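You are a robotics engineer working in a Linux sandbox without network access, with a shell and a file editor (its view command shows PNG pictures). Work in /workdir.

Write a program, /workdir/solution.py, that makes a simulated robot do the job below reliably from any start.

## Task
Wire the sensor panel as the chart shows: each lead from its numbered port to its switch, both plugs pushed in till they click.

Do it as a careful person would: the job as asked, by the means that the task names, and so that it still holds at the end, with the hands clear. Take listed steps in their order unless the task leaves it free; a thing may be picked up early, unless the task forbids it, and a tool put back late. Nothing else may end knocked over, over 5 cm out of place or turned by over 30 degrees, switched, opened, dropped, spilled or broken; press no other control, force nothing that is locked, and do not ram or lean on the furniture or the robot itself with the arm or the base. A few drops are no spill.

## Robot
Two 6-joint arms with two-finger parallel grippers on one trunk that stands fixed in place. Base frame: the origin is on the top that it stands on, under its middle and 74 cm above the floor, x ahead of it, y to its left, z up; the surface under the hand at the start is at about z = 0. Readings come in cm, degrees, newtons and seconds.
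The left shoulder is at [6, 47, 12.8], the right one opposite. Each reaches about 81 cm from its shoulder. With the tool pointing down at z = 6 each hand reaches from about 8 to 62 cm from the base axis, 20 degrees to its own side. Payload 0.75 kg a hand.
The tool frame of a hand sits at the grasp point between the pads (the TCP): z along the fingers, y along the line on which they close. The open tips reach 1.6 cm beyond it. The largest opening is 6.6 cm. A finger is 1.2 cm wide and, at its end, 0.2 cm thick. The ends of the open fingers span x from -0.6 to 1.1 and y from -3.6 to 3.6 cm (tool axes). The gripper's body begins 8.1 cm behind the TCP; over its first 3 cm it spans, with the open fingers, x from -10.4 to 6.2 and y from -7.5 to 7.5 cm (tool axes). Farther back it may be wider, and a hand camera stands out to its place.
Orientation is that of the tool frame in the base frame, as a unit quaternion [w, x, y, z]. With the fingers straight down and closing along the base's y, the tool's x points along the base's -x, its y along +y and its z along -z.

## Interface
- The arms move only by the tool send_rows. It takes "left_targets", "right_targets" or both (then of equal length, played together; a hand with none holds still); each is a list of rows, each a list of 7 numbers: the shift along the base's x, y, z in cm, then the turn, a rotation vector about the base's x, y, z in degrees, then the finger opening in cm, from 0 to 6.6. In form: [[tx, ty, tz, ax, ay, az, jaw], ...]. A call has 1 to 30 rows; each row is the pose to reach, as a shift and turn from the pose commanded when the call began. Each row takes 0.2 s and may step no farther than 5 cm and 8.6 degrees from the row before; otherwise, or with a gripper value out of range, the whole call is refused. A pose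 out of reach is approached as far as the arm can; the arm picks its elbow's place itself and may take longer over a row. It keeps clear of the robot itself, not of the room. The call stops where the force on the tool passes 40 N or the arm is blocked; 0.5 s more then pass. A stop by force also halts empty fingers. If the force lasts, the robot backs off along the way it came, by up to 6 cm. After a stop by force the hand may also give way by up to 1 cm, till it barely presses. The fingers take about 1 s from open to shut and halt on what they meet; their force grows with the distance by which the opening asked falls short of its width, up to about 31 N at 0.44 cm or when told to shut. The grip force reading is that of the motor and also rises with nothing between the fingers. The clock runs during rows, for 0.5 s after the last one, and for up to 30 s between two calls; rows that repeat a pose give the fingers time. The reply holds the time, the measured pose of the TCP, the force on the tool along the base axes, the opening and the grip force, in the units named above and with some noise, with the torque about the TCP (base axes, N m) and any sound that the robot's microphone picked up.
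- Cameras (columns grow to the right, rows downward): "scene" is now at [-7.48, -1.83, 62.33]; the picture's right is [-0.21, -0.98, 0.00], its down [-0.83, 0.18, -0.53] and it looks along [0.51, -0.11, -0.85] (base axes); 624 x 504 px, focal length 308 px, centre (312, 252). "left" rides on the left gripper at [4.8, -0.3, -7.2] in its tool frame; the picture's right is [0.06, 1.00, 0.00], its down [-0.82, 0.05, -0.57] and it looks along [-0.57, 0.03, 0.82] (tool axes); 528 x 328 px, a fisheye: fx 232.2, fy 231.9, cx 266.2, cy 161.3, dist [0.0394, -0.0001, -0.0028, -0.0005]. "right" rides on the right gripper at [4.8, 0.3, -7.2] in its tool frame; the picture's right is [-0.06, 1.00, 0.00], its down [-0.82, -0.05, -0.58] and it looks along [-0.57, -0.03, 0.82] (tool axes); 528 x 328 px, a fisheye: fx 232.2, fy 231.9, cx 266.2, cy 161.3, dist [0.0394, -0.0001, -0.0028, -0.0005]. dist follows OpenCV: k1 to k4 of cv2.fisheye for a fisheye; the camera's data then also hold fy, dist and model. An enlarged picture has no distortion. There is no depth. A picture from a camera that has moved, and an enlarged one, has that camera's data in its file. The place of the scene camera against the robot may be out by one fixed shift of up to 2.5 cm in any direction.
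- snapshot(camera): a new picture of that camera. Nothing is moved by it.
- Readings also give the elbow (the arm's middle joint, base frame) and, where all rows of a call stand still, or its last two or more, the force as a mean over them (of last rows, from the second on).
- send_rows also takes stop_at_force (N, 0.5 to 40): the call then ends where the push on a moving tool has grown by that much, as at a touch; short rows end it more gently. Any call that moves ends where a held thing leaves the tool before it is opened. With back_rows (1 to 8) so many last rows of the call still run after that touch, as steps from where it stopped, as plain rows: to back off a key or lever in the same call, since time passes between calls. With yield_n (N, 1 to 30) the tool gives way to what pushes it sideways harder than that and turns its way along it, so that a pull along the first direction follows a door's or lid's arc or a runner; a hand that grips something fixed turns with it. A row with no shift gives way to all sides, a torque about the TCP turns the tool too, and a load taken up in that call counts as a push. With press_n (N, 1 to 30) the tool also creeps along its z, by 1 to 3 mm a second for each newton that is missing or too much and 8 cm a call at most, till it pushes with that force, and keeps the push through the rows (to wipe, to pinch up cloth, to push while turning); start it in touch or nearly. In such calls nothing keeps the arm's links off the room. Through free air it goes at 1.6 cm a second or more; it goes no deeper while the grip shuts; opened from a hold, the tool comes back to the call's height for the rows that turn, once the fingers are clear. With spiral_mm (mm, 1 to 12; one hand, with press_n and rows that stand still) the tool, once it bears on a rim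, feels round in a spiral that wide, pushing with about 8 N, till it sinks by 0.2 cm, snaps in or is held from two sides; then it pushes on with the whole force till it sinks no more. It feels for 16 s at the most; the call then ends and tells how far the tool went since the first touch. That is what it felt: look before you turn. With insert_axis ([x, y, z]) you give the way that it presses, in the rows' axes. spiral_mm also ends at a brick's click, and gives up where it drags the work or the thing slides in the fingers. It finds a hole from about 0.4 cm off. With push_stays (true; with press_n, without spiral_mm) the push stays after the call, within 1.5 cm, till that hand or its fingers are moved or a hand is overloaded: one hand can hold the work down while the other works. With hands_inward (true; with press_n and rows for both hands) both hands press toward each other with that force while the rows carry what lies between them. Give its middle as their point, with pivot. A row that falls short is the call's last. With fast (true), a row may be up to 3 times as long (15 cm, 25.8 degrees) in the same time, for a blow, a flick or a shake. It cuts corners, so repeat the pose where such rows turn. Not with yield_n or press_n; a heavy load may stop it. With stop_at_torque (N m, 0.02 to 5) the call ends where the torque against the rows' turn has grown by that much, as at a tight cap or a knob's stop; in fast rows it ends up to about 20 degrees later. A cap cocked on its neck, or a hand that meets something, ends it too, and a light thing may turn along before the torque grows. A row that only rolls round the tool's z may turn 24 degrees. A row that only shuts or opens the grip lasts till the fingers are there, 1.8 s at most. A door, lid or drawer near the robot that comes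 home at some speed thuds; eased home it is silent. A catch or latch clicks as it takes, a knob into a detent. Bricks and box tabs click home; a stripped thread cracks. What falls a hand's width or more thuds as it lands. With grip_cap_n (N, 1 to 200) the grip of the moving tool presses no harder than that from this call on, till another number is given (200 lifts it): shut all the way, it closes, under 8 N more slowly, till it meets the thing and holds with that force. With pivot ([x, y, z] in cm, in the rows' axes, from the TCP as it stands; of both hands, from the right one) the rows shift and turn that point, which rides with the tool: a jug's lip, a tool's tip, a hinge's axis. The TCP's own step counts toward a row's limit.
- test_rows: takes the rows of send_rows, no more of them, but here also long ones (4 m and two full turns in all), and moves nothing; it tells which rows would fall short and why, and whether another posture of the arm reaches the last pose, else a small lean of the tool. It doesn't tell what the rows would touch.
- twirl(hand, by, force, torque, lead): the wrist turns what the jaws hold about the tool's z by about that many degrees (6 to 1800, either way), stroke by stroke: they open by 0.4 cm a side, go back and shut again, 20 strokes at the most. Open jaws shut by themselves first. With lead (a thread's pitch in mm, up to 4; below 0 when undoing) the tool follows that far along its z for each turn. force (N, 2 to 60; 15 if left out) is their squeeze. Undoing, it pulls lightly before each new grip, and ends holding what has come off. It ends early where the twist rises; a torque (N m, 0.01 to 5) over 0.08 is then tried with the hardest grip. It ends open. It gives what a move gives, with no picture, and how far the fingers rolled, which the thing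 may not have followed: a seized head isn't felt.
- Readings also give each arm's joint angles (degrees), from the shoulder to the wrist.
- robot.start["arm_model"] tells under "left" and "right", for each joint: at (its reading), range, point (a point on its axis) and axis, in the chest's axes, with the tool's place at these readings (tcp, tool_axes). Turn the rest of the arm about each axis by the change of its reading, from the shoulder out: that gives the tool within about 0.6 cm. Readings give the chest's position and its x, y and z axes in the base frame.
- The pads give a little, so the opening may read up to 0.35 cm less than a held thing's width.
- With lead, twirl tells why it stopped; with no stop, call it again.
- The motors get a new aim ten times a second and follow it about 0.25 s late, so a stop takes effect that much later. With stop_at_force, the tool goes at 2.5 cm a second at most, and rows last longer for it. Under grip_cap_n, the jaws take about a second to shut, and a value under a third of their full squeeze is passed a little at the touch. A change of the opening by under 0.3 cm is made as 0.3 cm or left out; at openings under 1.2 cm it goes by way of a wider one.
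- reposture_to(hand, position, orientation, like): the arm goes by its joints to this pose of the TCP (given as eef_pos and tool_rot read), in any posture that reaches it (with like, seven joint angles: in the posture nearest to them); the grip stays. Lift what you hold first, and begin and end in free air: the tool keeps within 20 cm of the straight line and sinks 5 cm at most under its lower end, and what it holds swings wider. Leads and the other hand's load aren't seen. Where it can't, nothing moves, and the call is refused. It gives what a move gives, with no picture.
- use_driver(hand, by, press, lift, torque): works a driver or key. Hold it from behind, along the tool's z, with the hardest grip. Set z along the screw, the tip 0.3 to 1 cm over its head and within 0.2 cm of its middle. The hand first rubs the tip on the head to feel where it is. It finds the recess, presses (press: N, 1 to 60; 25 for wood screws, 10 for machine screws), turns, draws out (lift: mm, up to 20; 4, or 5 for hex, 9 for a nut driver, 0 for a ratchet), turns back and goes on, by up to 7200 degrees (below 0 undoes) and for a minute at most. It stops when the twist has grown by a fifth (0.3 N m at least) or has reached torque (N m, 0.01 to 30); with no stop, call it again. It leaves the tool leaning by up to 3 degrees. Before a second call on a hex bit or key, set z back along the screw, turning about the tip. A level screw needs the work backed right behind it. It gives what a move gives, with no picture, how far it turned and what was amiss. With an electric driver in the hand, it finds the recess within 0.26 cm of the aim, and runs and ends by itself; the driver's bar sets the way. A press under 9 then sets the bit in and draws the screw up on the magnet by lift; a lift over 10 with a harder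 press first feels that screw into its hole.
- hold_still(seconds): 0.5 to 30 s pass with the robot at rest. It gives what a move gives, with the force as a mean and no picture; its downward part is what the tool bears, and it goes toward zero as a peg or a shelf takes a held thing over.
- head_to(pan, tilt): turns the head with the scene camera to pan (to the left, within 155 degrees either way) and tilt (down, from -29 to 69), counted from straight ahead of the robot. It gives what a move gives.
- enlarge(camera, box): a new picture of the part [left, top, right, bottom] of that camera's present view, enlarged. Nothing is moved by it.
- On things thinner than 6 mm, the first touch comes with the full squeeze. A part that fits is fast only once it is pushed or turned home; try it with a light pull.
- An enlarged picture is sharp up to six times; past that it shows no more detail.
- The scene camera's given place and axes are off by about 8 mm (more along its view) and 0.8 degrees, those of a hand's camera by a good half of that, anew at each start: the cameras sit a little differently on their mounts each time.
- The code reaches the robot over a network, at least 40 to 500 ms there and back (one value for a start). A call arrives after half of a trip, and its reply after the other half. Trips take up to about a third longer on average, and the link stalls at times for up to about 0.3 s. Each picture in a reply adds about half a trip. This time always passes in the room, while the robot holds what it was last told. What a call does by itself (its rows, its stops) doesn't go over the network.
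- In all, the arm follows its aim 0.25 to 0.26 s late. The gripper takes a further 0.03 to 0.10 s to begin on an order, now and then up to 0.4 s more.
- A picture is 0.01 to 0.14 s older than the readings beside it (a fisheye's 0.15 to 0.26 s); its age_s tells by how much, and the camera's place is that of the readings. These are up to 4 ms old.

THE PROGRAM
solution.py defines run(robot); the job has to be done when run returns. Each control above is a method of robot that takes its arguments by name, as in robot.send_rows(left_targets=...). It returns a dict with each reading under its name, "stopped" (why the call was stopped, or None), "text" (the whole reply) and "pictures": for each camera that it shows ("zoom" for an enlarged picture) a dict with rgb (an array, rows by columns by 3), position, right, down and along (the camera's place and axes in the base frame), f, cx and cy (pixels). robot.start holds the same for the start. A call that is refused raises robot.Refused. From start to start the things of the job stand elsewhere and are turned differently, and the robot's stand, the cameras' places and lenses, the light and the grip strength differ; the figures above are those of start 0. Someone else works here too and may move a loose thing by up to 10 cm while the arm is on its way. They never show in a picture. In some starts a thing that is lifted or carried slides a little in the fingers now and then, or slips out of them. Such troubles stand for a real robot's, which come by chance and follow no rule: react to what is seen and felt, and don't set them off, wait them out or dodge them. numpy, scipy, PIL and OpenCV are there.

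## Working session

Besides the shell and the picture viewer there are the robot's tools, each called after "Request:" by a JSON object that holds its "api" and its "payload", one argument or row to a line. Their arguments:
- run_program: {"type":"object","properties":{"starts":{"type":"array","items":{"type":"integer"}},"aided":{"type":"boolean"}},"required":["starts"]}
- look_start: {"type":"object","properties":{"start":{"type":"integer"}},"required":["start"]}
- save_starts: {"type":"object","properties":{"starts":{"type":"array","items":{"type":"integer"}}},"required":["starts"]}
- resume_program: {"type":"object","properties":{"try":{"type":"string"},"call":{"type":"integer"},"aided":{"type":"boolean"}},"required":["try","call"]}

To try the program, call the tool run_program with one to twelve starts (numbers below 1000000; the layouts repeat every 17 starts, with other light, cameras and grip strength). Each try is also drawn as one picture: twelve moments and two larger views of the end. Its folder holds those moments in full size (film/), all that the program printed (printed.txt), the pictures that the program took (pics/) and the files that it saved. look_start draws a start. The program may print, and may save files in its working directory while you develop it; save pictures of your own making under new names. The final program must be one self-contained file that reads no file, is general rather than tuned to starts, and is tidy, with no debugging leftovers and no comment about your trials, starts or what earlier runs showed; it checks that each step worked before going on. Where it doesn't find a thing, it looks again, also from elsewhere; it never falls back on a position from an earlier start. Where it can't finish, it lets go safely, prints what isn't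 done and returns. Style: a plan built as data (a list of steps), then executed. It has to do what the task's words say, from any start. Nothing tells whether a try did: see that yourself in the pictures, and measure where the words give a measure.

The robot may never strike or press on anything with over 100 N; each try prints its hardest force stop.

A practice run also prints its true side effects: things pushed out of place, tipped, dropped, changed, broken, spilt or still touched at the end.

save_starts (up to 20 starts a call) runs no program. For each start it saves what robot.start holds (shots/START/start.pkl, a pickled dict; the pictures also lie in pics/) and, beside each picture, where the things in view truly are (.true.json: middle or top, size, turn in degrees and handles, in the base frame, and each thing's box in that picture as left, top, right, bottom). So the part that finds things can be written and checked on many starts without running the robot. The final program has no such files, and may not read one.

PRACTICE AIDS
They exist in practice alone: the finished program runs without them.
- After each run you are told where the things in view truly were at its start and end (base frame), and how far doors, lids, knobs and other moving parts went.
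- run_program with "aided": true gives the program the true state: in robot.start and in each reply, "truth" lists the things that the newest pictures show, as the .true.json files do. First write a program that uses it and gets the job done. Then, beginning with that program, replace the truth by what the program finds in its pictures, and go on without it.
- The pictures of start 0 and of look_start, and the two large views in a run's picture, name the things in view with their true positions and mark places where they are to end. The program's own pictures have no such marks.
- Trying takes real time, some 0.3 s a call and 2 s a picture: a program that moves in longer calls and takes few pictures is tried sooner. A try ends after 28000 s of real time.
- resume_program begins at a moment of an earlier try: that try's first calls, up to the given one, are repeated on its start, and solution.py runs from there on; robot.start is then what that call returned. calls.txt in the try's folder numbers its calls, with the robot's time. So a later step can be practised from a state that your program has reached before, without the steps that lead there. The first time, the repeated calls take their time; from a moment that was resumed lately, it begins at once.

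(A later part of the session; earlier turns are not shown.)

```bash
cd /workdir && ls && wc -l src/*.py && cat src/f_job.py
```

```text
__pycache__
build.py
data
dev
lg.sh
mk
mont.py
pics
pics.py
runs
shots
solution.py
src
src_v1
start0
v
   92 src/a_geom.py
    3 src/all.py
  110 src/b_arm.py
  424 src/c_vision.py
  140 src/d_hand.py
    9 src/dev.py
  148 src/e_grasp.py
  575 src/f_job.py
   22 src/hooks.py
 1523 total
# ---------------------------------------------------------------- the job

class Job:
    """What is known of the bench, and the actions that the plan is made of."""

    def __init__(self, robot):
        self.robot = robot
        self.hands = [Hand(robot, side) for side in SHOULDERS]
        self.scene = self.panel = None
        self.scene_shift = np.zeros(3)
        self.wiring, self.loose, self.cords = {}, {}, {}
        self.misses, self.unseated = Counter(), set()

    # ------------------------------------------------------------ moving about

    def way(self, hand, p, R):
        """Joint rows through free air to a pose."""
        def clear(p, R):
            return p[2] > 8 and (self.panel is None or self.panel.clearance(gripper_points(p, R, WIDE)) > room)

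        room = 0.0
        if self.panel:
            room = min(2, *(self.panel.clearance(gripper_points(*pose, WIDE)) - 0.3 for pose in ((hand.p, hand.R), (p, R))))
        return route(hand.side, hand.joints, inverse(hand.side, p, R), clear)

    def travel(self, hand, p, R, jaw=None):
        hand.follow(self.way(hand, p, R), jaw)

    def can_reach(self, grasp):
        """Whether the arm gets over a plug and down to it without meeting the robot's body."""
        hand, (p, R) = grasp.hand, grasp.pose(grasp.plug)
        try:
            return hand.can_follow(self.way(hand, lifted(self.panel, p, TRAVEL_HEIGHT), R) + [inverse(hand.side, p, R)])
        except (Trouble, self.robot.Refused):
            return False

    def rise(self, hand):
        if hand.p[2] < TRAVEL_HEIGHT - 2:
            hand.glide(lifted(self.panel, hand.p, TRAVEL_HEIGHT), hand.R, 2)

    def park(self):
        """Both hands open and out at the sides, where they hide nothing."""
        for hand in sorted(self.hands, key=lambda hand: hand.p[2]):
            home = np.array([30, np.sign(SHOULDERS[hand.side][1]) * 49, 27])
            if length(hand.p - home) > 4 or hand.width < WIDE - 0.5:
                self.rise(hand)
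                self.travel(hand, home, tool(0, 0), WIDE)

    def let_go(self):
        """After trouble: set down what is in the hand and get clear."""
        for hand in self.hands:
            if hand.jaw < 1 and hand.width > 0.3:
                hand.relax()
                if hand.p[2] > 3:
                    hand.glide(hand.p - np.clip(13 - self.panel.gap(hand.p), 0, None) * self.panel.normal, hand.R)
                    hand.glide(np.r_[hand.p[:2], 2.6], hand.R)
            if hand.jaw < 1:
                hand.set_jaw(2.6)
        self.park()

    # ------------------------------------------------------------ looking

    def zoom(self, low, high):
        """An enlarged picture from the head of a box in the room."""
        uv = self.scene.pixel(box_corners(low, high) - self.scene_shift)
        box = np.clip([uv.min(0), uv.max(0)], 0, self.scene.size).ravel()
        return View(self.robot.enlarge(camera="scene", box=[int(b) for b in box])["pictures"]["zoom"], self.scene_shift)

    def turn_head(self, attempt):
        pan, tilt = [(0, 56), (0, 49), (12, 58), (-12, 58), (0, 63)][attempt % 5]
        self.robot.head_to(pan=pan, tilt=tilt)
        self.scene = View(self.robot.snapshot(camera="scene")["pictures"]["scene"])

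    def calibrate(self, attempt):
        """Find where each hand's camera really sits, by the open fingers in its picture."""
        self.park()
        for hand in self.hands:
            finds = [hand.find_fingers()]
            for heading, lean in ((30, 0), (0, -20), (-30, -20)):
                if finds[-1][0] < 0.6:
                    self.travel(hand, hand.p, tool(heading * np.sign(hand.p[1]), lean))
                    finds.append(hand.find_fingers())
            score, hand.camera_shift = max(finds, key=lambda find: find[0])
            if score < 0.4:
                raise Trouble(f"the {hand.side} fingers can't be made out")
        return True

    def read_panel(self, attempt):
        """Find the sockets, and read from the chart which two belong to each lead."""
        self.turn_head(attempt)
        yellow = cv2.morphologyEx(self.scene.mask("yellow").astype(np.uint8), cv2.MORPH_OPEN, np.ones((3, 3)))
        count, _, sizes, centres = cv2.connectedComponentsWithStats(yellow)
        if count < 2:
            raise Trouble("the panel's hub isn't in view")
        hub = self.scene.hit(centres[1 + np.argmax(sizes[1:, cv2.CC_STAT_AREA])], 7 * UP)
        found, normal = find_sockets([self.zoom(hub + [-8, a, -4], hub + [6, b, 5]) for a, b in ((-4, 30), (-36, 2))], hub)
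        labels = [socket_label(view, centre, normal) for centre, view in found]
        rows = read_chart(self.zoom(hub + [10, -30, -7], hub + [22, 30, 29]), hub + [18, 0, 12])
        colours, ports, switches = zip(*rows)
        ports = match_labels(ports, {k: form for k, (port, form) in enumerate(labels) if port})
        switches = match_labels(switches, {k: form for k, (port, form) in enumerate(labels) if not port})
        self.wiring = {colour: (switch, port) for colour, port, switch in zip(colours, ports, switches)}
        self.panel = Panel(np.array([centre for centre, _ in found]), normal)
        note("wiring", self.wiring, self.panel.sockets[0], heading_of(normal))
        return True

    def measure_panel(self, attempt):
        """Correct the head camera's place by what the hands' cameras see of the panel."""
        sockets, normal = self.panel.sockets, self.panel.normal
        shifts = []
        for hand in self.hands:
            between = (sockets[1:] + sockets[:-1]) / 2
            middle = between[np.argmin(np.abs(between[:, 1] - (0.12 + 0.06 * attempt) * SHOULDERS[hand.side][1]))]
            R = tool(heading_of(normal), LEAN)
            self.travel(hand, lifted(self.panel, middle - 12 * normal, TRAVEL_HEIGHT + 2), R)
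            hand.glide(hand.p - 4 * UP, R)
            shifts.append(row_shift(hand.look(middle + box_corners([0, -11, -2], [0, 11, 2])), sockets, normal, middle))
            self.park()
        shift = np.mean(shifts, 0) * [1, 1, 0]
        note("scene shift", shift, shifts)
        if length(shifts[0] - shifts[1]) > 2.8:
            raise Trouble("the hands don't agree on where the panel is")
        self.scene_shift, self.panel.sockets = self.scene_shift + shift, sockets + shift
        for hand, own in zip(self.hands, shifts):
            hand.panel_shift = own - shift
        return True

    def survey(self, attempt=0):
        """Find all loose plugs and where the leads lie, and see that the plugged ones are still in."""
        self.park()
        if attempt:
            self.turn_head(attempt)
        panel = self.panel
        front = panel.sockets[:, 0].max()
        views = [self.zoom([2, a, 0], [front + 4, b, 6]) for a, b in ((-5, 54), (-54, 5))]
        bodies = {k: panel.sockets[k] - np.outer(np.linspace(1.6, 3.6, 8), panel.normal) for k in panel.plugged}
        for k, body in bodies.items():
            shares = [sample(cv2.dilate(view.mask(panel.plugged[k]).astype(np.float32), disc(0.5 * view.scale(body[0]))), view.pixel(body)).mean()
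                      for view in views if view.inside(view.pixel(body)).all()]
            if shares and max(shares) < 0.35:
                print(f"The {panel.plugged.pop(k)} plug has come out of its socket.")
                self.unseated.discard(k)
        for colour in self.wiring:
            found, points = [], []
            for view in views:
                taken = np.reshape([view.hit(view.pixel(bodies[k][4]), RADIUS * UP) for k in panel.plugged], (-1, 3))

                def on_top(p):
                    return (panel.gap(p) > -9) & ~panel.hides(view.position, p)

                found += lying_plugs(view, colour, lambda p: on_top(p) & (cdist(p, taken).min(1, initial=9) > 1.7))
                points.append(cord_points(view, colour, on_top))
            self.cords[colour] = np.unique(np.vstack(points), axis=0)
            ends = []
            for plug in sorted(found, key=lambda plug: -plug.score):
                if plug.score > 0.7 and all(length(plug.at(GRIP) - end.at(GRIP)) > 2 for end in ends):
                    ends.append(plug)
            self.loose[colour] = ends[:sum(k not in panel.plugged for k in self.wiring[colour])]
        if any([hand.heard.pop("pop", 0) for hand in self.hands]):
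            self.check_seating()
        note("survey", {c[0]: [(*np.round(p.at(GRIP)[:2]).astype(int).tolist(), round(heading_of(p.axis)), round(p.score, 2)) for p in e] for c, e in self.loose.items() if e})
        return True

    def check_seating(self, attempt=0):
        """Look closely whether each plug that is in a socket is still all the way home."""
        self.park()
        view = None
        for socket, colour in sorted(self.panel.plugged.items()):
            home = self.panel.seated(socket)
            if view is None or not view.inside(view.pixel(home.at(np.array([-4, 1.5]))), 30).all():
                view = self.zoom(home.origin - [6, 17, 1], home.origin + [4, 2.5, 1])
            seen = fit_plug(view, colour, home)
            out = (home.origin - view.hit(view.pixel(seen.origin), home.origin)) @ home.axis
            note("  seat", socket, colour, round(out, 2), round(seen.score, 2))
            if seen.score > 0.4 and out > 0.17:
                print(f"The {colour} plug isn't home in its socket.")
                self.unseated.add(socket)
        return True

    def ends(self, colour, socket):
        """The end of a lead that goes into this socket, and its other end; a hidden one has no score."""
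        panel, cord = self.panel, self.cords[colour]
        other = sum(self.wiring[colour]) - socket
        ends = list(self.loose[colour])
        if other in panel.plugged:
            ends.append(panel.seated(other))
        if not ends or not len(cord):
            raise Trouble(f"no {colour} plug is in view")
        if len(ends) == 1:
            arc = np.nan_to_num(trace(cord, ends[0].at(GRIP)), posinf=0)
            last, before = (cord[np.abs(arc - arc.max() + k) < 2].mean(0) for k in (0, 3))
            ends.insert(0, lying(last, heading_of(last - before)))
        if other not in panel.plugged:
            ends.sort(key=lambda end: end.origin[1] * (socket - other))
        return ends

    def other_leads(self, colour):
        return np.vstack([points for other, points in self.cords.items() if other != colour])

    def look_at_held(self, hand, colour, held, also=()):
        """The held plug's pose in the hand, and the view that shows it."""
        if hand.width < 1:
            raise Trouble(f"the {colour} plug has slipped out")
        guess = hand.in_room(held)
        view = hand.look([guess.at(-3.6), guess.at(TIP + 0.3), *also])
        held = hand.in_hand(fit_plug(view, colour, guess, held=True))
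        note("   held", held.origin, held.axis, round(held.score, 2), "w", hand.width)
        return held, view

    # ------------------------------------------------------------ handling

    def hover(self, grasp):
        """Bring the open hand over a plug; gives the view from there."""
        hand, plug = grasp.hand, grasp.plug
        p, R = grasp.pose(plug)
        self.travel(hand, lifted(self.panel, p, max(TRAVEL_HEIGHT, p[2] + 7)), R, WIDE)
        hand.glide(lifted(self.panel, p, p[2] + 6.3), R)
        hand.learn_sag()
        return hand.look(plug.at(GRIP) + box_corners([-4.5, -4.5, 0], [4.5, 4.5, 0]))

    def pick(self, colour, grasp):
        """Take a plug from the top or out of a socket and lift it; gives its pose in the hand."""
        hand, plug, panel = grasp.hand, grasp.plug, self.panel
        note("pick", colour, hand.side, grasp.skew, grasp.lean, grasp.roll, round(grasp.cost, 1), "gap", round(panel.gap(plug.at(GRIP)), 1))
        view = self.hover(grasp)
        found = lying_plugs(view, colour, lambda points: np.linalg.norm(points - plug.at(GRIP), axis=1) < 4.5, plug.origin[2])
        if not found or found[0].score < 0.5:
            raise Trouble(f"the {colour} plug isn't where it was")
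        seen = fit_plug(view, colour, found[0])
        shift = (seen.at(GRIP) - plug.at(GRIP)) * [1, 1, 0]
        note("   seen", seen.origin, round(heading_of(seen.axis)), round(pitch_of(seen.axis)), round(found[0].score, 2), round(seen.score, 2), "shift", shift)
        if length(shift) > 3 or level(heading_of(seen.axis)) @ plug.axis < 0.9:
            raise Trouble(f"the {colour} plug has moved")
        p, R = grasp.pose(seen)
        if leeway(inverse(hand.side, p, R)) < 0 or panel.clearance(gripper_points(p - shift, R, grasp.opening())) < 0.3:
            grasp = next((other for other in grasps(panel, hand, seen, shift) if abs(other.skew - grasp.skew) < 35), None)
            if grasp is None:
                raise Trouble(f"the {colour} plug is out of reach")
            note("   regrasp", grasp.skew, grasp.lean, grasp.roll)
            p, R = grasp.pose(seen)
        over = unit(UP - R[2, 1] * R[:, 1])
        hand.prepare(p, R, -over)
        hand.place(p + 2.8 * over, R, 4.0, share=1)
        view = hand.look([seen.at(s) + side * across(seen.axis)[0] for s in (-4.5, 2.5) for side in (-2, 2)])
        seen = fit_plug(view, colour, seen)
        note("   seen", seen.origin, round(heading_of(seen.axis)), round(pitch_of(seen.axis)), round(seen.score, 2))
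        if seen.score < 0.3:
            raise Trouble(f"the {colour} plug isn't where it was")
        along, opening = best_hold(view, colour, seen, grasp)
        p, R = grasp.pose(seen, along)
        hand.place(p + 1.8 * over, R, opening)
        hand.glide(p, R, 0.5)
        note("   down", hand.p - p, "z", hand.p[2])
        hand.set_jaw(0)
        note("   shut", hand.width, hand.p - p)
        if not 1 < hand.width < 1.45:
            hand.set_jaw(opening)
            raise Trouble(f"the fingers didn't close on the {colour} plug alone")
        if panel.gap(hand.p) < 7:
            hand.glide(lifted(panel, hand.p, max(hand.p[2], 2.6)), hand.R, 1)
        self.rise(hand)
        hand.learn_sag()
        held = self.look_at_held(hand, colour, usual_hold(grasp, along))[0]
        return held if held.score > 0.4 else usual_hold(grasp, along)

    def lift_out(self, hand, p, R):
        """Lift the whole lead clear of the others, then lay it over them on the way down to a pose."""
        shoulder = SHOULDERS[hand.side]
        up = np.array([min(hand.p[0], 24), hand.p[1], 26])
        if leeway(inverse(hand.side, up, hand.R)) > 0 and hand.can_follow([inverse(hand.side, up, hand.R)]):
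            hand.glide(up, hand.R, 2)
        span = np.array([18, p[1] - 30 * np.sign(shoulder[1]), 0]) - shoulder * [1, 1, 0]
        top = shoulder * [1, 1, 0] + np.clip(length(span), 38, 57) * unit(span) + HANG_HEIGHT * UP
< truncated lines 301-314 >
... < LEAD_SPAN - 3 and middle[0] > 11:
                bend = abs(wrap(heading - heading_of(span)))
                cost = length(middle - near.at(GRIP)) / 8 + (wrap(heading - heading_of(near.axis)) / 90) ** 2 + (bend / 90) ** 2
                spots.append((cost, middle, heading))
        best, dearest = None, np.inf
        for cost, middle, heading in sorted(spots, key=lambda spot: spot[0]):
            if cost >= dearest:
                break
            spot = lying(middle, heading)
            p, R = pose_for(held, spot)
            cost += crowding(litter, spot)
            if cost < dearest:
                cost += pose_cost(panel, hand.side, p, R, 3.0)
            if cost < dearest:
                cost += square_cost(panel, taker, spot)
            if cost < dearest:
                best, dearest = (p, R), cost
        if best is None:
            raise Trouble(f"no place to lay the {colour} plug")
        p, R = best
        note("lay", p, round(heading_of(R @ held.axis)), round(dearest, 1))
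        self.travel(hand, lifted(panel, p, TRAVEL_HEIGHT), R)
        hand.glide(p + 2 * UP, R)
        hand.learn_sag()
        hand.glide(p + 0.3 * UP, R, 0.6)
        hand.set_jaw(2.8)
        self.rise(hand)

    def cord_grasp(self, colour, stuck):
        """A free piece of cord near a stuck end, how far along it lies, and its grasp; None if there is none."""
        cord, litter = self.cords[colour], self.other_leads(colour)
        arc = trace(cord, stuck.at(GRIP))
        ways = []
        for place in range(7, 31, 2):
            piece = cord_at(cord, arc, place)
            for heading, hand in product((0, 180), self.hands) if piece else ():
                turned = lying(piece.at(GRIP), heading_of(piece.axis) + heading)
                for grasp in islice(grasps(self.panel, hand, turned), 1):
                    ways.append((place / 4 + grasp.cost + crowding(litter, turned), place, grasp))
        ways.sort(key=lambda way: way[0])
        return next(((place, grasp) for _, place, grasp in ways[:8] if self.can_reach(grasp)), None)

    def tug(self, colour, stuck, far_end, place, grasp):
        """Draw an end that can't be taken out into the open by its cord."""
        hand, piece, panel, litter = grasp.hand, grasp.plug, self.panel, self.other_leads(colour)
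        note("tug", colour, stuck.at(GRIP), place, piece.at(GRIP), round(heading_of(piece.axis)), hand.side, grasp.skew, grasp.lean, grasp.roll)
        p, R = grasp.pose(piece)
        end, ways = stuck.at(GRIP), []
        for x, y in product(range(9, 34, 2), range(-41, 42, 2)):
            middle = np.array([x, y, RADIUS])
            drawn = length(end - middle) - place
            if 4 < drawn < 20 and (not far_end[2] > 3 or length(middle - far_end) < LEAD_SPAN - place):
                comes = lying(end - drawn * unit(end - middle), heading_of(end - middle))
                turned = about(2, wrap(heading_of(end - middle) - heading_of(end - piece.at(GRIP)))) @ R
                goal = p + middle - piece.at(GRIP) + UP
                cost = (((drawn - 11) / 6) ** 2 + crowding(litter, comes) / 2 + pose_cost(panel, hand.side, goal, turned, 3.0)
                        + min(20, *(square_cost(panel, taker, comes) for taker in self.hands)) + 0.3 * max(10 - panel.gap(comes.origin), 0))
                if cost < np.inf and abs(inverse(hand.side, goal, turned)[5] - inverse(hand.side, p, R)[5]) < 120:
                    ways.append((cost, goal, turned))
        if not ways:
            raise Trouble(f"no room to draw out the {colour} plug")
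        _, goal, turned = min(ways, key=lambda way: way[0])
        note("   to", goal, round(_, 1))
        self.hover(grasp)
        hand.prepare(p, R, -UP)
        for height in (4.0, 2.2):
            hand.place(p + height * UP, R, 4.0, share=1)
            view = hand.look(piece.at(GRIP) + box_corners([-3, -3, 0], [3, 3, 0]))
            points = cord_points(view, colour, lambda points: np.abs((points - piece.at(GRIP)) @ piece.axis) < 1)
            aside = (points - piece.origin[:2]) @ across(piece.axis)[0][:2]
            if not np.any(np.abs(aside) < 2.5):
                raise Trouble(f"the {colour} cord isn't where it was")
            nearest = aside[np.argmin(np.abs(aside))]
            piece = Plug(piece.origin + aside[np.abs(aside - nearest) < 1].mean() * across(piece.axis)[0], piece.axis)
            p, R = grasp.pose(piece)
        hand.place(p + 1.8 * UP, R, best_hold(view, colour, piece, grasp)[1] - 0.5)
        hand.touch_down(p + 0.6 * UP, R)
        hand.set_jaw(0)
        note("   shut", hand.width, hand.p - p)
        if hand.width < 0.2:
            raise Trouble(f"the fingers missed the {colour} cord")
        hand.glide(hand.p + UP + 0.4 * (goal - hand.p) * [1, 1, 0], R)
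        hand.glide(goal, turned, 1)
        hand.set_jaw(2.4)
        self.rise(hand)

    def find_socket(self, hand, colour, held, centre, roll):
        """Look along the held plug for the hole that is nearest to where the socket should be."""
        normal, left = self.panel.normal, self.panel.left
        p, R = pose_for(held, Plug(centre - (TIP + 4) * normal - 0.9 * UP, normal), roll)
        hand.prepare(p, R, normal)
        for aside in (0, -1.2, 1.2):
            hand.place(p + aside * left, R, share=1)
            held, view = self.look_at_held(hand, colour, held, [centre + 2 * UP])
            rings = [fit_ring(view, hole, normal, 5) for hole in find_holes(view, centre)]
            note("   rings", [(np.round(c - centre, 2).tolist(), round(s, 2)) for c, _, s in rings])
            for seen, facing, score in rings:
                if score > 0.45 and np.all(np.abs((seen - centre) @ np.c_[normal, left, UP]) < [2.5, 1.6, 1.6]):
                    return held, seen, facing
        raise Trouble("the socket isn't where it was expected")

    def line_up(self, hand, colour, held, centre, facing, roll):
        """Bring the pin close before the hole; gives the pose at which it would touch."""
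        R = pose_for(held, Plug(centre, facing), roll)[1]
        for step, (gap, drop) in enumerate([(2.2, 0.7), (0.9, 0), (0.4, 0), (0.3, 0), (0.3, 0), (0.3, 0)]):
            hand.place(centre - gap * facing - drop * UP - R @ held.at(TIP), R)
            held, view = self.look_at_held(hand, colour, held, [centre + 2 * UP])
            if drop:
                holes = view.hit(view.pixel(find_holes(view, centre)), centre, facing)
                centre = min(holes, key=lambda hole: length(hole - centre), default=centre)
                centre, facing, score = fit_ring(view, centre, facing, 2)
                R = pose_for(held, Plug(centre, facing), roll)[1]
            else:
                centre, _, score = fit_ring(view, centre, facing, 0.01, (0, 181))
            miss = centre - hand.in_room(held).at(TIP)
            aside = miss - (miss @ facing) * facing
            note("   ring", centre, round(heading_of(facing), 1), round(pitch_of(facing), 1), round(score, 2), "miss", round(miss @ facing, 2), aside)
            if held.score < 0.35 or score < 0.35:
                raise Trouble("the pin or the socket can't be seen well")
            if step >= 2 and length(aside) < 0.03 + 0.02 * step:
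                break
        return held, centre, hand.p + aside + (miss @ facing) * self.panel.normal, R

    def push_home(self, hand, held, touch, R):
        """Push straight in with a growing force; tells whether the plug clicked home."""
        normal, clicks = self.panel.normal, hand.heard["snap"]
        hand.glide(touch, R, 0.15)
        offset, steer = hand.sag + hand.way * BAND / 2, np.zeros(6)
        for force in range(2, 25, 2):
            depth = (hand.p - touch) @ normal
            if hand.heard["snap"] > clicks or (force > 8 and depth < 0.15):
                break
            line = inverse(hand.side, touch + depth * normal, R)
            steer -= 0.3 * (hand.joints - line)
            load = joint_torques(hand.side, line, held.at(GRIP), force * normal) / STIFFNESS
            aim = inverse(hand.side, touch + (depth + 0.2) * normal, R) + offset + load + steer
            try:
                hand.play([(hand.aim + aim) / 2, aim, aim])
            except Trouble:
                break
            note("   push", force, hand.p - touch, turn_vector(hand.R @ R.T), hand.heard["snap"] > clicks)
        hand.relax()
        return hand.heard["snap"] > clicks

    def insert(self, hand, colour, held, socket, roll, whole):
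        """Carry a held plug to its socket and push it home; whole tells that its lead is to be lifted out first."""
        panel = self.panel
        note("insert", colour, socket, hand.side, roll)
        centre = panel.sockets[socket] + hand.panel_shift
        p, R = pose_for(held, Plug(centre - (TIP + 5) * panel.normal, panel.normal), roll)
        (self.lift_out if whole else self.travel)(hand, lifted(panel, p, TRAVEL_HEIGHT), R)
        hand.glide(p, R)
        hand.learn_sag()
        held, centre, facing = self.find_socket(hand, colour, held, centre, roll)
        for _ in range(3):
            held, centre, touch, R = self.line_up(hand, colour, held, centre, facing, roll)
            if self.push_home(hand, held, touch, R):
                panel.plugged[socket] = colour
                hand.set_jaw(2.1)
                hand.glide(hand.p - 3 * hand.R[:, 2], hand.R, 1)
                self.rise(hand)
                return
            hand.glide(touch - 2 * panel.normal, R, 0.5)
            held = self.look_at_held(hand, colour, held)[0]
        raise Trouble(f"the {colour} plug didn't click in")

    # ------------------------------------------------------------ the step for one plug

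    def choose_grasp(self, colour, ends, socket):
        """The best grasp of one of these ends, or None; a hand that can't go on to the socket counts as a detour."""
        def cost(grasp):
            return grasp.cost + detours[grasp.hand] + crowds[id(grasp.plug)]

        detours = {hand: min(best_entry(self.panel, hand, socket)[0], DETOUR) for hand in self.hands}
        crowds = {id(end): min(crowding(self.other_leads(colour), end), 8) for end in ends}
        choices = merge(*(grasps(self.panel, hand, end) for hand in self.hands for end in ends), key=cost)
        return next(filter(self.can_reach, islice(choices, 10)), None)

    def reseat(self, colour, socket):
        """Draw a plug that isn't home out of its socket and push it in anew."""
        panel = self.panel
        del panel.plugged[socket]
        try:
            grasp = self.choose_grasp(colour, [panel.seated(socket)], socket)
            if not grasp:
                raise Trouble(f"the {colour} plug can't be taken in its socket")
            held = self.pick(colour, grasp)
        except Trouble:
            panel.plugged[socket] = colour
            raise
        self.unseated.discard(socket)
        self.insert(grasp.hand, colour, held, socket, best_entry(panel, grasp.hand, socket, held)[1], False)

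    def plug_in(self, attempt, colour, socket):
        """Bring one end of a lead into its socket, or else to a better place to start from."""
        panel = self.panel
        self.survey(attempt // 3)
        if socket in self.unseated:
            self.reseat(colour, socket)
        if socket in panel.plugged:
            return True
        plug, other = self.ends(colour, socket)
        whole = colour not in panel.plugged.values()
        grasp = self.choose_grasp(colour, [end for end in (plug, other) if end.score], socket)
        if not grasp or self.misses[colour] > 1:
            self.misses[colour] = 0
            cord = self.cord_grasp(colour, plug)
            if cord:
                self.tug(colour, plug, other.at(GRIP), *cord)
                return False
        if not grasp:
            raise Trouble(f"the {colour} lead can't be taken where it lies")
        hand, taker = grasp.hand, min(self.hands, key=lambda hand: best_entry(panel, hand, socket))
        self.misses[colour] += 1
        held = self.pick(colour, grasp)
        cost, roll = best_entry(panel, hand, socket, held)
        if held.score and hand.width < 1.45 and cost < DETOUR and well_held(held):
            self.misses[colour] = 0
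            self.insert(hand, colour, held, socket, roll, whole)
        elif whole:
            outward = np.sign(SHOULDERS[hand.side][1])
            near = lying([panel.sockets[:, 0].mean() - 17, 21 * outward], 60 * outward)
            p, R = pose_for(held, near)
            self.lift_out(hand, lifted(panel, p, TRAVEL_HEIGHT), R)
            self.lay_down(hand, colour, held, near, lying(near.origin - [0, 36 * outward, 0], -90 * outward), hand)
        else:
            self.lay_down(hand, colour, held, plug, other, taker)
        return socket in panel.plugged

    def open_sockets(self):
        return [(colour, socket) for colour, pair in self.wiring.items() for socket in pair
                if socket not in self.panel.plugged or socket in self.unseated]


# ---------------------------------------------------------------- the plan

FIRST_STEPS = [(Job.calibrate,), (Job.read_panel,), (Job.measure_panel,), (Job.survey,)]


def wiring_steps(job):
    """Lead by lead, the one nearest to the panel first: its switch, then its port; at last a check."""
    def distance(item):
        return np.mean([job.panel.gap(end.origin) for end in job.loose[item[0]]] or 0)

    return [(Job.plug_in, *item) for item in sorted(job.open_sockets(), key=distance)] + [(Job.survey,), (Job.check_seating,)]


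def execute(job, plan, attempts=8):
    """Do each step till it reports that it is done; gives the steps that never did."""
    failed = []
    for step in plan:
        action, *arguments = step
        for attempt in range(attempts):
            note("==", action.__name__, *arguments, attempt)
            try:
                if action(job, attempt, *arguments):
                    break
            except (Trouble, job.robot.Refused) as trouble:
                print(f"{action.__name__}: {trouble}")
                note("!!", trouble)
                recover(job)
        else:
            failed.append(step)
    return failed


def recover(job):
    for _ in range(3):
        try:
            return job.let_go()
        except (Trouble, job.robot.Refused) as trouble:
            print(f"let_go: {trouble}")
            note("!!", trouble)


def run(robot):
    job = Job(robot)
    for step in FIRST_STEPS:
        if execute(job, [step]):
            print(f"Nothing is wired: {step[0].__name__} failed.")
            return
    for _ in range(3):
        if job.open_sockets():
            execute(job, wiring_steps(job))
    recover(job)
    for colour, socket in job.open_sockets():
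        print(f"Not done: the {colour} lead isn't in socket {socket + 1} from the left.")
    if not job.open_sockets():
        print("All leads are plugged in as the chart shows.")
```

```bash
cd /workdir && cat src/e_grasp.py src/d_hand.py
```

```text
# ---------------------------------------------------------------- choosing poses

LEAN, TRAVEL_HEIGHT, HANG_HEIGHT, LEAD_SPAN, BITE, DETOUR = 28, 12.0, 53.0, 44.0, 0.85, 9.0


@dataclass
class Grasp:
    """A way to take a plug: the tool is turned from the plug's heading by skew, leans along it and rolls about it."""
    hand: Hand
    skew: float
    lean: float
    roll: float
    plug: Plug = None
    cost: float = 0.0

    def opening(self, play=1.3):
        skew = np.radians(abs(self.skew))
        return 2 * RADIUS / np.cos(skew) + 1.3 * np.tan(skew) + play

    def pose(self, plug, along=GRIP):
        """The pose at which the pads close on the plug with the fingertips down on the top."""
        R = tool(heading_of(plug.axis) + self.skew, self.lean + np.clip(pitch_of(plug.axis), -28, 10), self.roll)
        lowest = (box_corners([-0.52, -0.85, 1.6], [0.5, 0.85, 1.6]) @ R[2]).min()
        return plug.at(along) - R @ [0.3, 0, (lowest + BITE) / R[2, 2]], R


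def awkwardness(skew, lean, roll):
    return (skew / 16) ** 2 + ((lean - LEAN) / 10) ** 2 + (roll / 9) ** 2


WAYS = sorted(product((0, -10, 10, -20, 20, -32, 32, -45, 45), (LEAN, 22, 35, 12, 42, 0), (0, -8, 8, -15, 15)), key=lambda way: awkwardness(*way))


def lifted(panel, p, height):
    """A place at this height over p, drawn back if the panel is close."""
    return np.r_[p[:2], height] - np.clip(9 - panel.gap(p), 0, 3) * panel.normal


def pose_cost(panel, side, p, R, opening, shift=0.0):
    """What speaks against working at this pose; infinite where the arm can't get there or the gripper has no room."""
    q = inverse(side, p, R)
    if leeway(q) < 1:
        return np.inf
    above = inverse(side, lifted(panel, p - shift, TRAVEL_HEIGHT) + shift, R)
    room = panel.clearance(gripper_points(p - shift, R, opening))
    if leeway(above) < -3 or abs(above[5] - q[5]) > 90 or room < 0.5:
        return np.inf
    return 3 * max(2.2 - room, 0) ** 2 + (max(8 - leeway(q), 0) / 5) ** 2


def grasps(panel, hand, plug, shift=0.0):
    """The grasps of a lying plug by this hand, the least awkward first."""
    found = []
    for way in WAYS:
        found.sort(key=lambda grasp: grasp.cost)
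        while found and found[0].cost <= awkwardness(*way):
            yield found.pop(0)
        grasp = Grasp(hand, *way, plug)
        grasp.cost = awkwardness(*way) + pose_cost(panel, hand.side, *grasp.pose(plug), grasp.opening(), shift)
        if grasp.cost < np.inf:
            found.append(grasp)
    yield from sorted(found, key=lambda grasp: grasp.cost)


def square_cost(panel, hand, plug):
    """What speaks against taking a plug squarely, even if it comes to lie a little turned."""
    return sum(pose_cost(panel, hand.side, *Grasp(hand, skew, LEAN, 0).pose(plug), 3.0) for skew in (0, -15, 15))


def pose_for(held, target, roll=0.0):
    """The tool's pose that brings a held plug to the target."""
    R = tool(heading_of(target.axis), LEAN)
    R = turn(roll * target.axis) @ aligning(R @ held.axis, target.axis) @ R
    return target.origin - R @ held.origin, R


def usual_hold(grasp, along=GRIP):
    """How a plug lies in the hand once the pads have closed on it and squared it."""
    plug = Plug(np.zeros(3), level(0))
    p, R = Grasp(grasp.hand, 0, grasp.lean, grasp.roll).pose(plug, along)
    return Plug(-p @ R, plug.axis @ R)


def well_held(held):
    """Whether a plug sits in the fingers so that it can be pushed, and the socket seen past it."""
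    grip = held.at((0.3 - held.origin[0]) / min(held.axis[0], -0.1))
    return 17 < pitch_of(held.axis) < 39 and abs(held.axis[1]) < 0.15 and grip[2] < 1.6 and -2.3 < (grip - held.origin) @ held.axis < -0.2


def best_entry(panel, hand, socket, held=None):
    """Cost and roll of the best way for this hand to push a plug into a socket."""
    held = held or usual_hold(Grasp(hand, 0, LEAN, 0))
    ways = []
    for roll in (0, -8, 8, -16, 16, -24, 24):
        p, R = pose_for(held, panel.seated(socket), roll)
        room = panel.clearance(gripper_points(p, R, 2.0))
        reach = min(leeway(inverse(hand.side, p + step, R)) for step in (0 * UP, (TRAVEL_HEIGHT - p[2]) * UP - 7 * panel.normal))
        cost = (roll / 10) ** 2 + (max(10 - reach, 0) / 4) ** 2 + 3 * max(1 - room, 0) ** 2
        ways.append((cost if reach > 1 and room > 0.3 else np.inf, roll))
    return min(ways)


def crowding(litter, plug):
    """What speaks against taking or laying a plug here, for the other leads that lie close."""
    points = plug.at(np.array([-3.0, -2, -1, 0, 1]))[:, :2]
    distance = np.linalg.norm(points[:, None] - litter, axis=-1).min(1, initial=9)
    return float(np.sum([0.4, 1, 1, 1, 0.4] * np.clip(2.4 - distance, 0, None) ** 2) / 2)


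def best_hold(view, colour, plug, grasp):
    """The place along the plug and the opening at which the fingers keep best clear of other leads."""
    others = np.any([view.mask(other) for other in HUES if other != colour], 0)
    forward_, left = level(heading_of(plug.axis) + grasp.skew), level(heading_of(plug.axis) + grasp.skew + 90)
    ways = []
    for along, play in product((GRIP, GRIP + 0.5, GRIP - 0.5), (1.3, 0.7)):
        reach = grasp.opening(play) / 2 + 0.4
        a, b = np.meshgrid(np.linspace(-1, 0.7, 10), np.r_[np.arange(0.75, reach, 0.1), -np.arange(0.75, reach, 0.1)])
        points = plug.at(along) + a[..., None] * forward_ + b[..., None] * left - 0.3 * UP
        covered = sample(others.astype(np.float32), view.pixel(points)).sum() * 0.019
        ways.append((covered + 0.08 * abs(along - GRIP) + 0.06 * (play < 1), along, grasp.opening(play)))
    note("   hold", np.array(min(ways)))
    return min(ways)[1:]


def lying(middle, heading):
    """A plug that lies level with its middle over this place."""
    return Plug(np.r_[middle[:2], RADIUS] - GRIP * level(heading), level(heading))


def trace(points, start):
    """How far along a cord each of its points lies from the given place; it may be hidden for a short way."""
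    apart = cdist(points, points)
    steps = np.where(apart < 2, apart, np.where(apart < 6, 1.5 * apart, 0))
    return dijkstra(steps, indices=np.argmin(np.linalg.norm(points - start[:2], axis=1)))


def cord_at(points, arc, place):
    """The piece of a traced cord at a place along it, as a plug that points on along the cord; None where it is hidden."""
    behind, here, ahead = (points[np.abs(arc - place - k) < 0.8] for k in (-1.5, 0, 1.5))
    if min(len(behind), len(here), len(ahead)) < 2:
        return None
    return lying(here.mean(0), heading_of(ahead.mean(0) - behind.mean(0)))


def cord_points(view, colour, allowed):
    """Where a colour covers the top, as points on a grid."""
    points = view.hit(np.argwhere(depth_in(view.mask(colour)) > 1)[:, ::-1], 0.4 * UP)
    return np.unique(np.round(points[allowed(points), :2] / 0.4), axis=0) * 0.4
# ---------------------------------------------------------------- one hand

WIDE = 6.6
BAND = np.array([0.5, 1.8, 1.1, 0.5, 0.6, 0.5])  # How far each joint's aim can move before friction lets it follow.
STIFFNESS = np.array([1.1, 2.5, 4.1, 0.45, 1.25, 0.18])  # N m for each degree that a joint lags.
MOST_SAG = np.array([2, 3, 3, 6, 4, 6])


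class Hand:
    """An arm with soft joints: each rests at its aim, less its sag and the slack of its friction."""

    def __init__(self, robot, side):
        self.robot, self.side, self.heard = robot, side, Counter()
        self.read(robot.start)
        self.aim, self.jaw = self.joints, min(self.width, WIDE)
        self.sag, self.slack, self.way = np.zeros(6), np.zeros(6), np.ones(6)
        self.lens = robot.start["pictures"][side]
        view = View(self.lens)
        self.mount, self.camera_axes = (view.position - self.p) @ self.R, self.R.T @ view.axes
        self.camera_shift = np.zeros(3)
        self.panel_shift = np.zeros(3)

    def read(self, reply):
        self.p = np.array(reply[f"{self.side}_eef_pos"], float)
        self.R = Rotation.from_quat(np.roll(reply[f"{self.side}_tool_rot"], -1)).as_matrix()
        self.width = reply[f"{self.side}_gripper_width"]
        self.joints = inverse(self.side, self.p, self.R)
        self.heard.update(re.findall("snap|pop", "".join(re.findall("^heard.*", reply["text"], re.M))))

    def targets(self, aims):
        """Joint aims as the argument of a call; the turn is counted on past half a circle."""
        origin, turned = forward(self.side, self.aim)
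        rows, spin = [], np.zeros(3)
        for q in aims:
            p, R = forward(self.side, q)
            short = turn_vector(R @ turned.T)
            spin = short if short @ spin > -90 ** 2 else short - 360 * unit(short)
            rows.append(np.r_[p - origin, spin, self.jaw].tolist())
        return {f"{self.side}_targets": rows}

    def can_follow(self, path):
        return "fall short" not in self.robot.test_rows(**self.targets(path[::-(len(path) // 30 + 1)][::-1]))["text"]

    def play(self, aims, jaw=None):
        """Send joint aims as rows; a stop is raised as Trouble."""
        self.jaw = self.jaw if jaw is None else jaw
        rows = []
        for last, q in zip([self.aim, *aims], aims):
            (a, Ra), (b, Rb) = forward(self.side, last), forward(self.side, q)
            parts = int(max(length(b - a) / 4.2, length(turn_vector(Rb @ Ra.T)) / 7.5)) + 1
            rows += list(np.linspace(last, q, parts + 1)[1:])
        while rows:
            count = 30 if all(length(row[3:6]) < 170 for row in self.targets(rows[:30])[f"{self.side}_targets"]) else 22
            part, rows = rows[:count], rows[count:]
            reply = self.robot.send_rows(**self.targets(part))
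            for q in part:
                self.slack, self.aim = np.clip(self.slack + q - self.aim, -BAND / 2, BAND / 2), q
            self.read(reply)
            if reply["stopped"] or "out of reach" in reply["text"]:
                self.aim, self.slack = self.joints, np.zeros(6)
                raise Trouble(reply["stopped"] or f"the {self.side} arm fell short")

    def set_jaw(self, jaw):
        self.play([self.aim], jaw)

    def learn_sag(self, share=1.0):
        self.sag = np.clip(self.sag + share * (self.aim - self.slack - self.joints - self.sag), -MOST_SAG, MOST_SAG)

    def follow(self, path, jaw=None):
        """Go along joint rows through free air."""
        self.play([q + self.sag for q in path + path[-1:]], jaw)
        self.learn_sag()

    def sweep(self, path):
        """Go along joint rows with a gentle start and stop, so that what hangs from the hand swings little."""
        path = np.array([self.joints, *path])
        places = (1 - np.cos(np.linspace(0, np.pi, 30)[1:])) / 2 * (len(path) - 1)
        self.follow(list(np.transpose([np.interp(places, range(len(path)), joint) for joint in path.T])))

    def glide(self, p, R, step=1.5, jaw=None):
        """Go straight to a pose."""
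        count = int(length(p - self.p) / step) + 1
        spin = turn_vector(R @ self.R.T)
        path = [inverse(self.side, self.p + t * (p - self.p), turn(t * spin) @ self.R) for t in np.arange(1, count + 1) / count]
        if max(np.abs(np.diff([self.joints] + path, axis=0)).max(0)) > 60:
            raise Trouble("the wrist would have to turn over")
        going = path[-1] - self.joints
        slack = np.where(np.abs(going) > 0.15, np.sign(going) * BAND / 2, self.slack)
        self.play([q + self.sag + slack for q in path + path[-1:]], jaw)

    def prepare(self, p, R, direction):
        """Have each joint settle from the side on which it will go on along this direction."""
        self.way = np.where(inverse(self.side, p + 0.3 * direction, R) > inverse(self.side, p, R), 1, -1)

    def place(self, p, R, jaw=None, share=0.5):
        """Come to rest exactly at a pose in free air, each joint from its prepared side."""
        goal = inverse(self.side, p, R)
        aim = goal + self.sag + self.way * BAND / 2
        behind = aim - self.way * (BAND + 0.4) * ((goal - self.joints) * self.way < 0.3 + BAND / 2 - self.way * self.slack)
        count = int(np.abs(behind - self.aim).max() / 2.5) + 1
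        self.play([*np.linspace(self.aim, behind, count + 1)[1:], *(behind + t * (aim - behind) for t in (0, 0.45, 0.8, 1, 1))], jaw)
        self.learn_sag(share)
        note("   place", self.p - p, turn_vector(self.R @ R.T), "sag", self.sag)

    def relax(self):
        """Take the push out of the arm."""
        self.play(list(np.linspace(self.aim, self.joints + self.sag, 5)[1:]))

    def look(self, points, margin=12):
        """An enlarged picture from the hand's camera that takes in these points."""
        local = ((np.reshape(points, (-1, 3)) - self.p) @ self.R - self.mount - self.camera_shift) @ self.camera_axes
        angle = np.arccos(unit(local)[:, 2])
        radius = angle * np.polyval([*self.lens["dist"][::-1], 1], angle ** 2)
        uv = unit(local[:, :2]) * radius[:, None] * self.lens["f"] + [self.lens["cx"], self.lens["cy"]]
        size = np.array(self.lens["rgb"].shape[1::-1])
        half = np.clip(np.ptp(uv, axis=0).max() / 2 + margin, 45, size.min() / 2 - 4)
        middle = np.clip((uv.min(0) + uv.max(0)) / 2, half, size - half)
        reply = self.robot.enlarge(camera=self.side, box=[int(b) for b in np.r_[middle - half, middle + half]])
        return View(reply["pictures"]["zoom"], self.R @ self.camera_shift)

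    def find_fingers(self):
        """How well the open fingers fit their picture, and the shift of the camera that they show."""
        view = self.look(self.p + box_corners([-0.6, -3.3, -0.4], [0.8, 3.3, 1.6]) @ self.R.T, 25)
        shift, score = fit_fingers(view, self.p, self.R, self.width)
        note("calibrate", self.side, shift, score)
        return score, self.camera_shift + shift

    def touch_down(self, p, R):
        """Go to a pose just over the top, then on down till the fingertips rest on it."""
        self.glide(p, R, 0.5)
        for depth in np.arange(0.3, 1.6, 0.3):
            self.play([inverse(self.side, p - depth * UP, R) + self.sag + self.slack] * 2)
            if self.p[2] > p[2] - depth + 0.2:
                return

    def in_hand(self, plug):
        return Plug((plug.origin - self.p) @ self.R, plug.axis @ self.R, plug.score)

    def in_room(self, held):
        return Plug(self.p + self.R @ held.origin, self.R @ held.axis, held.score)
```

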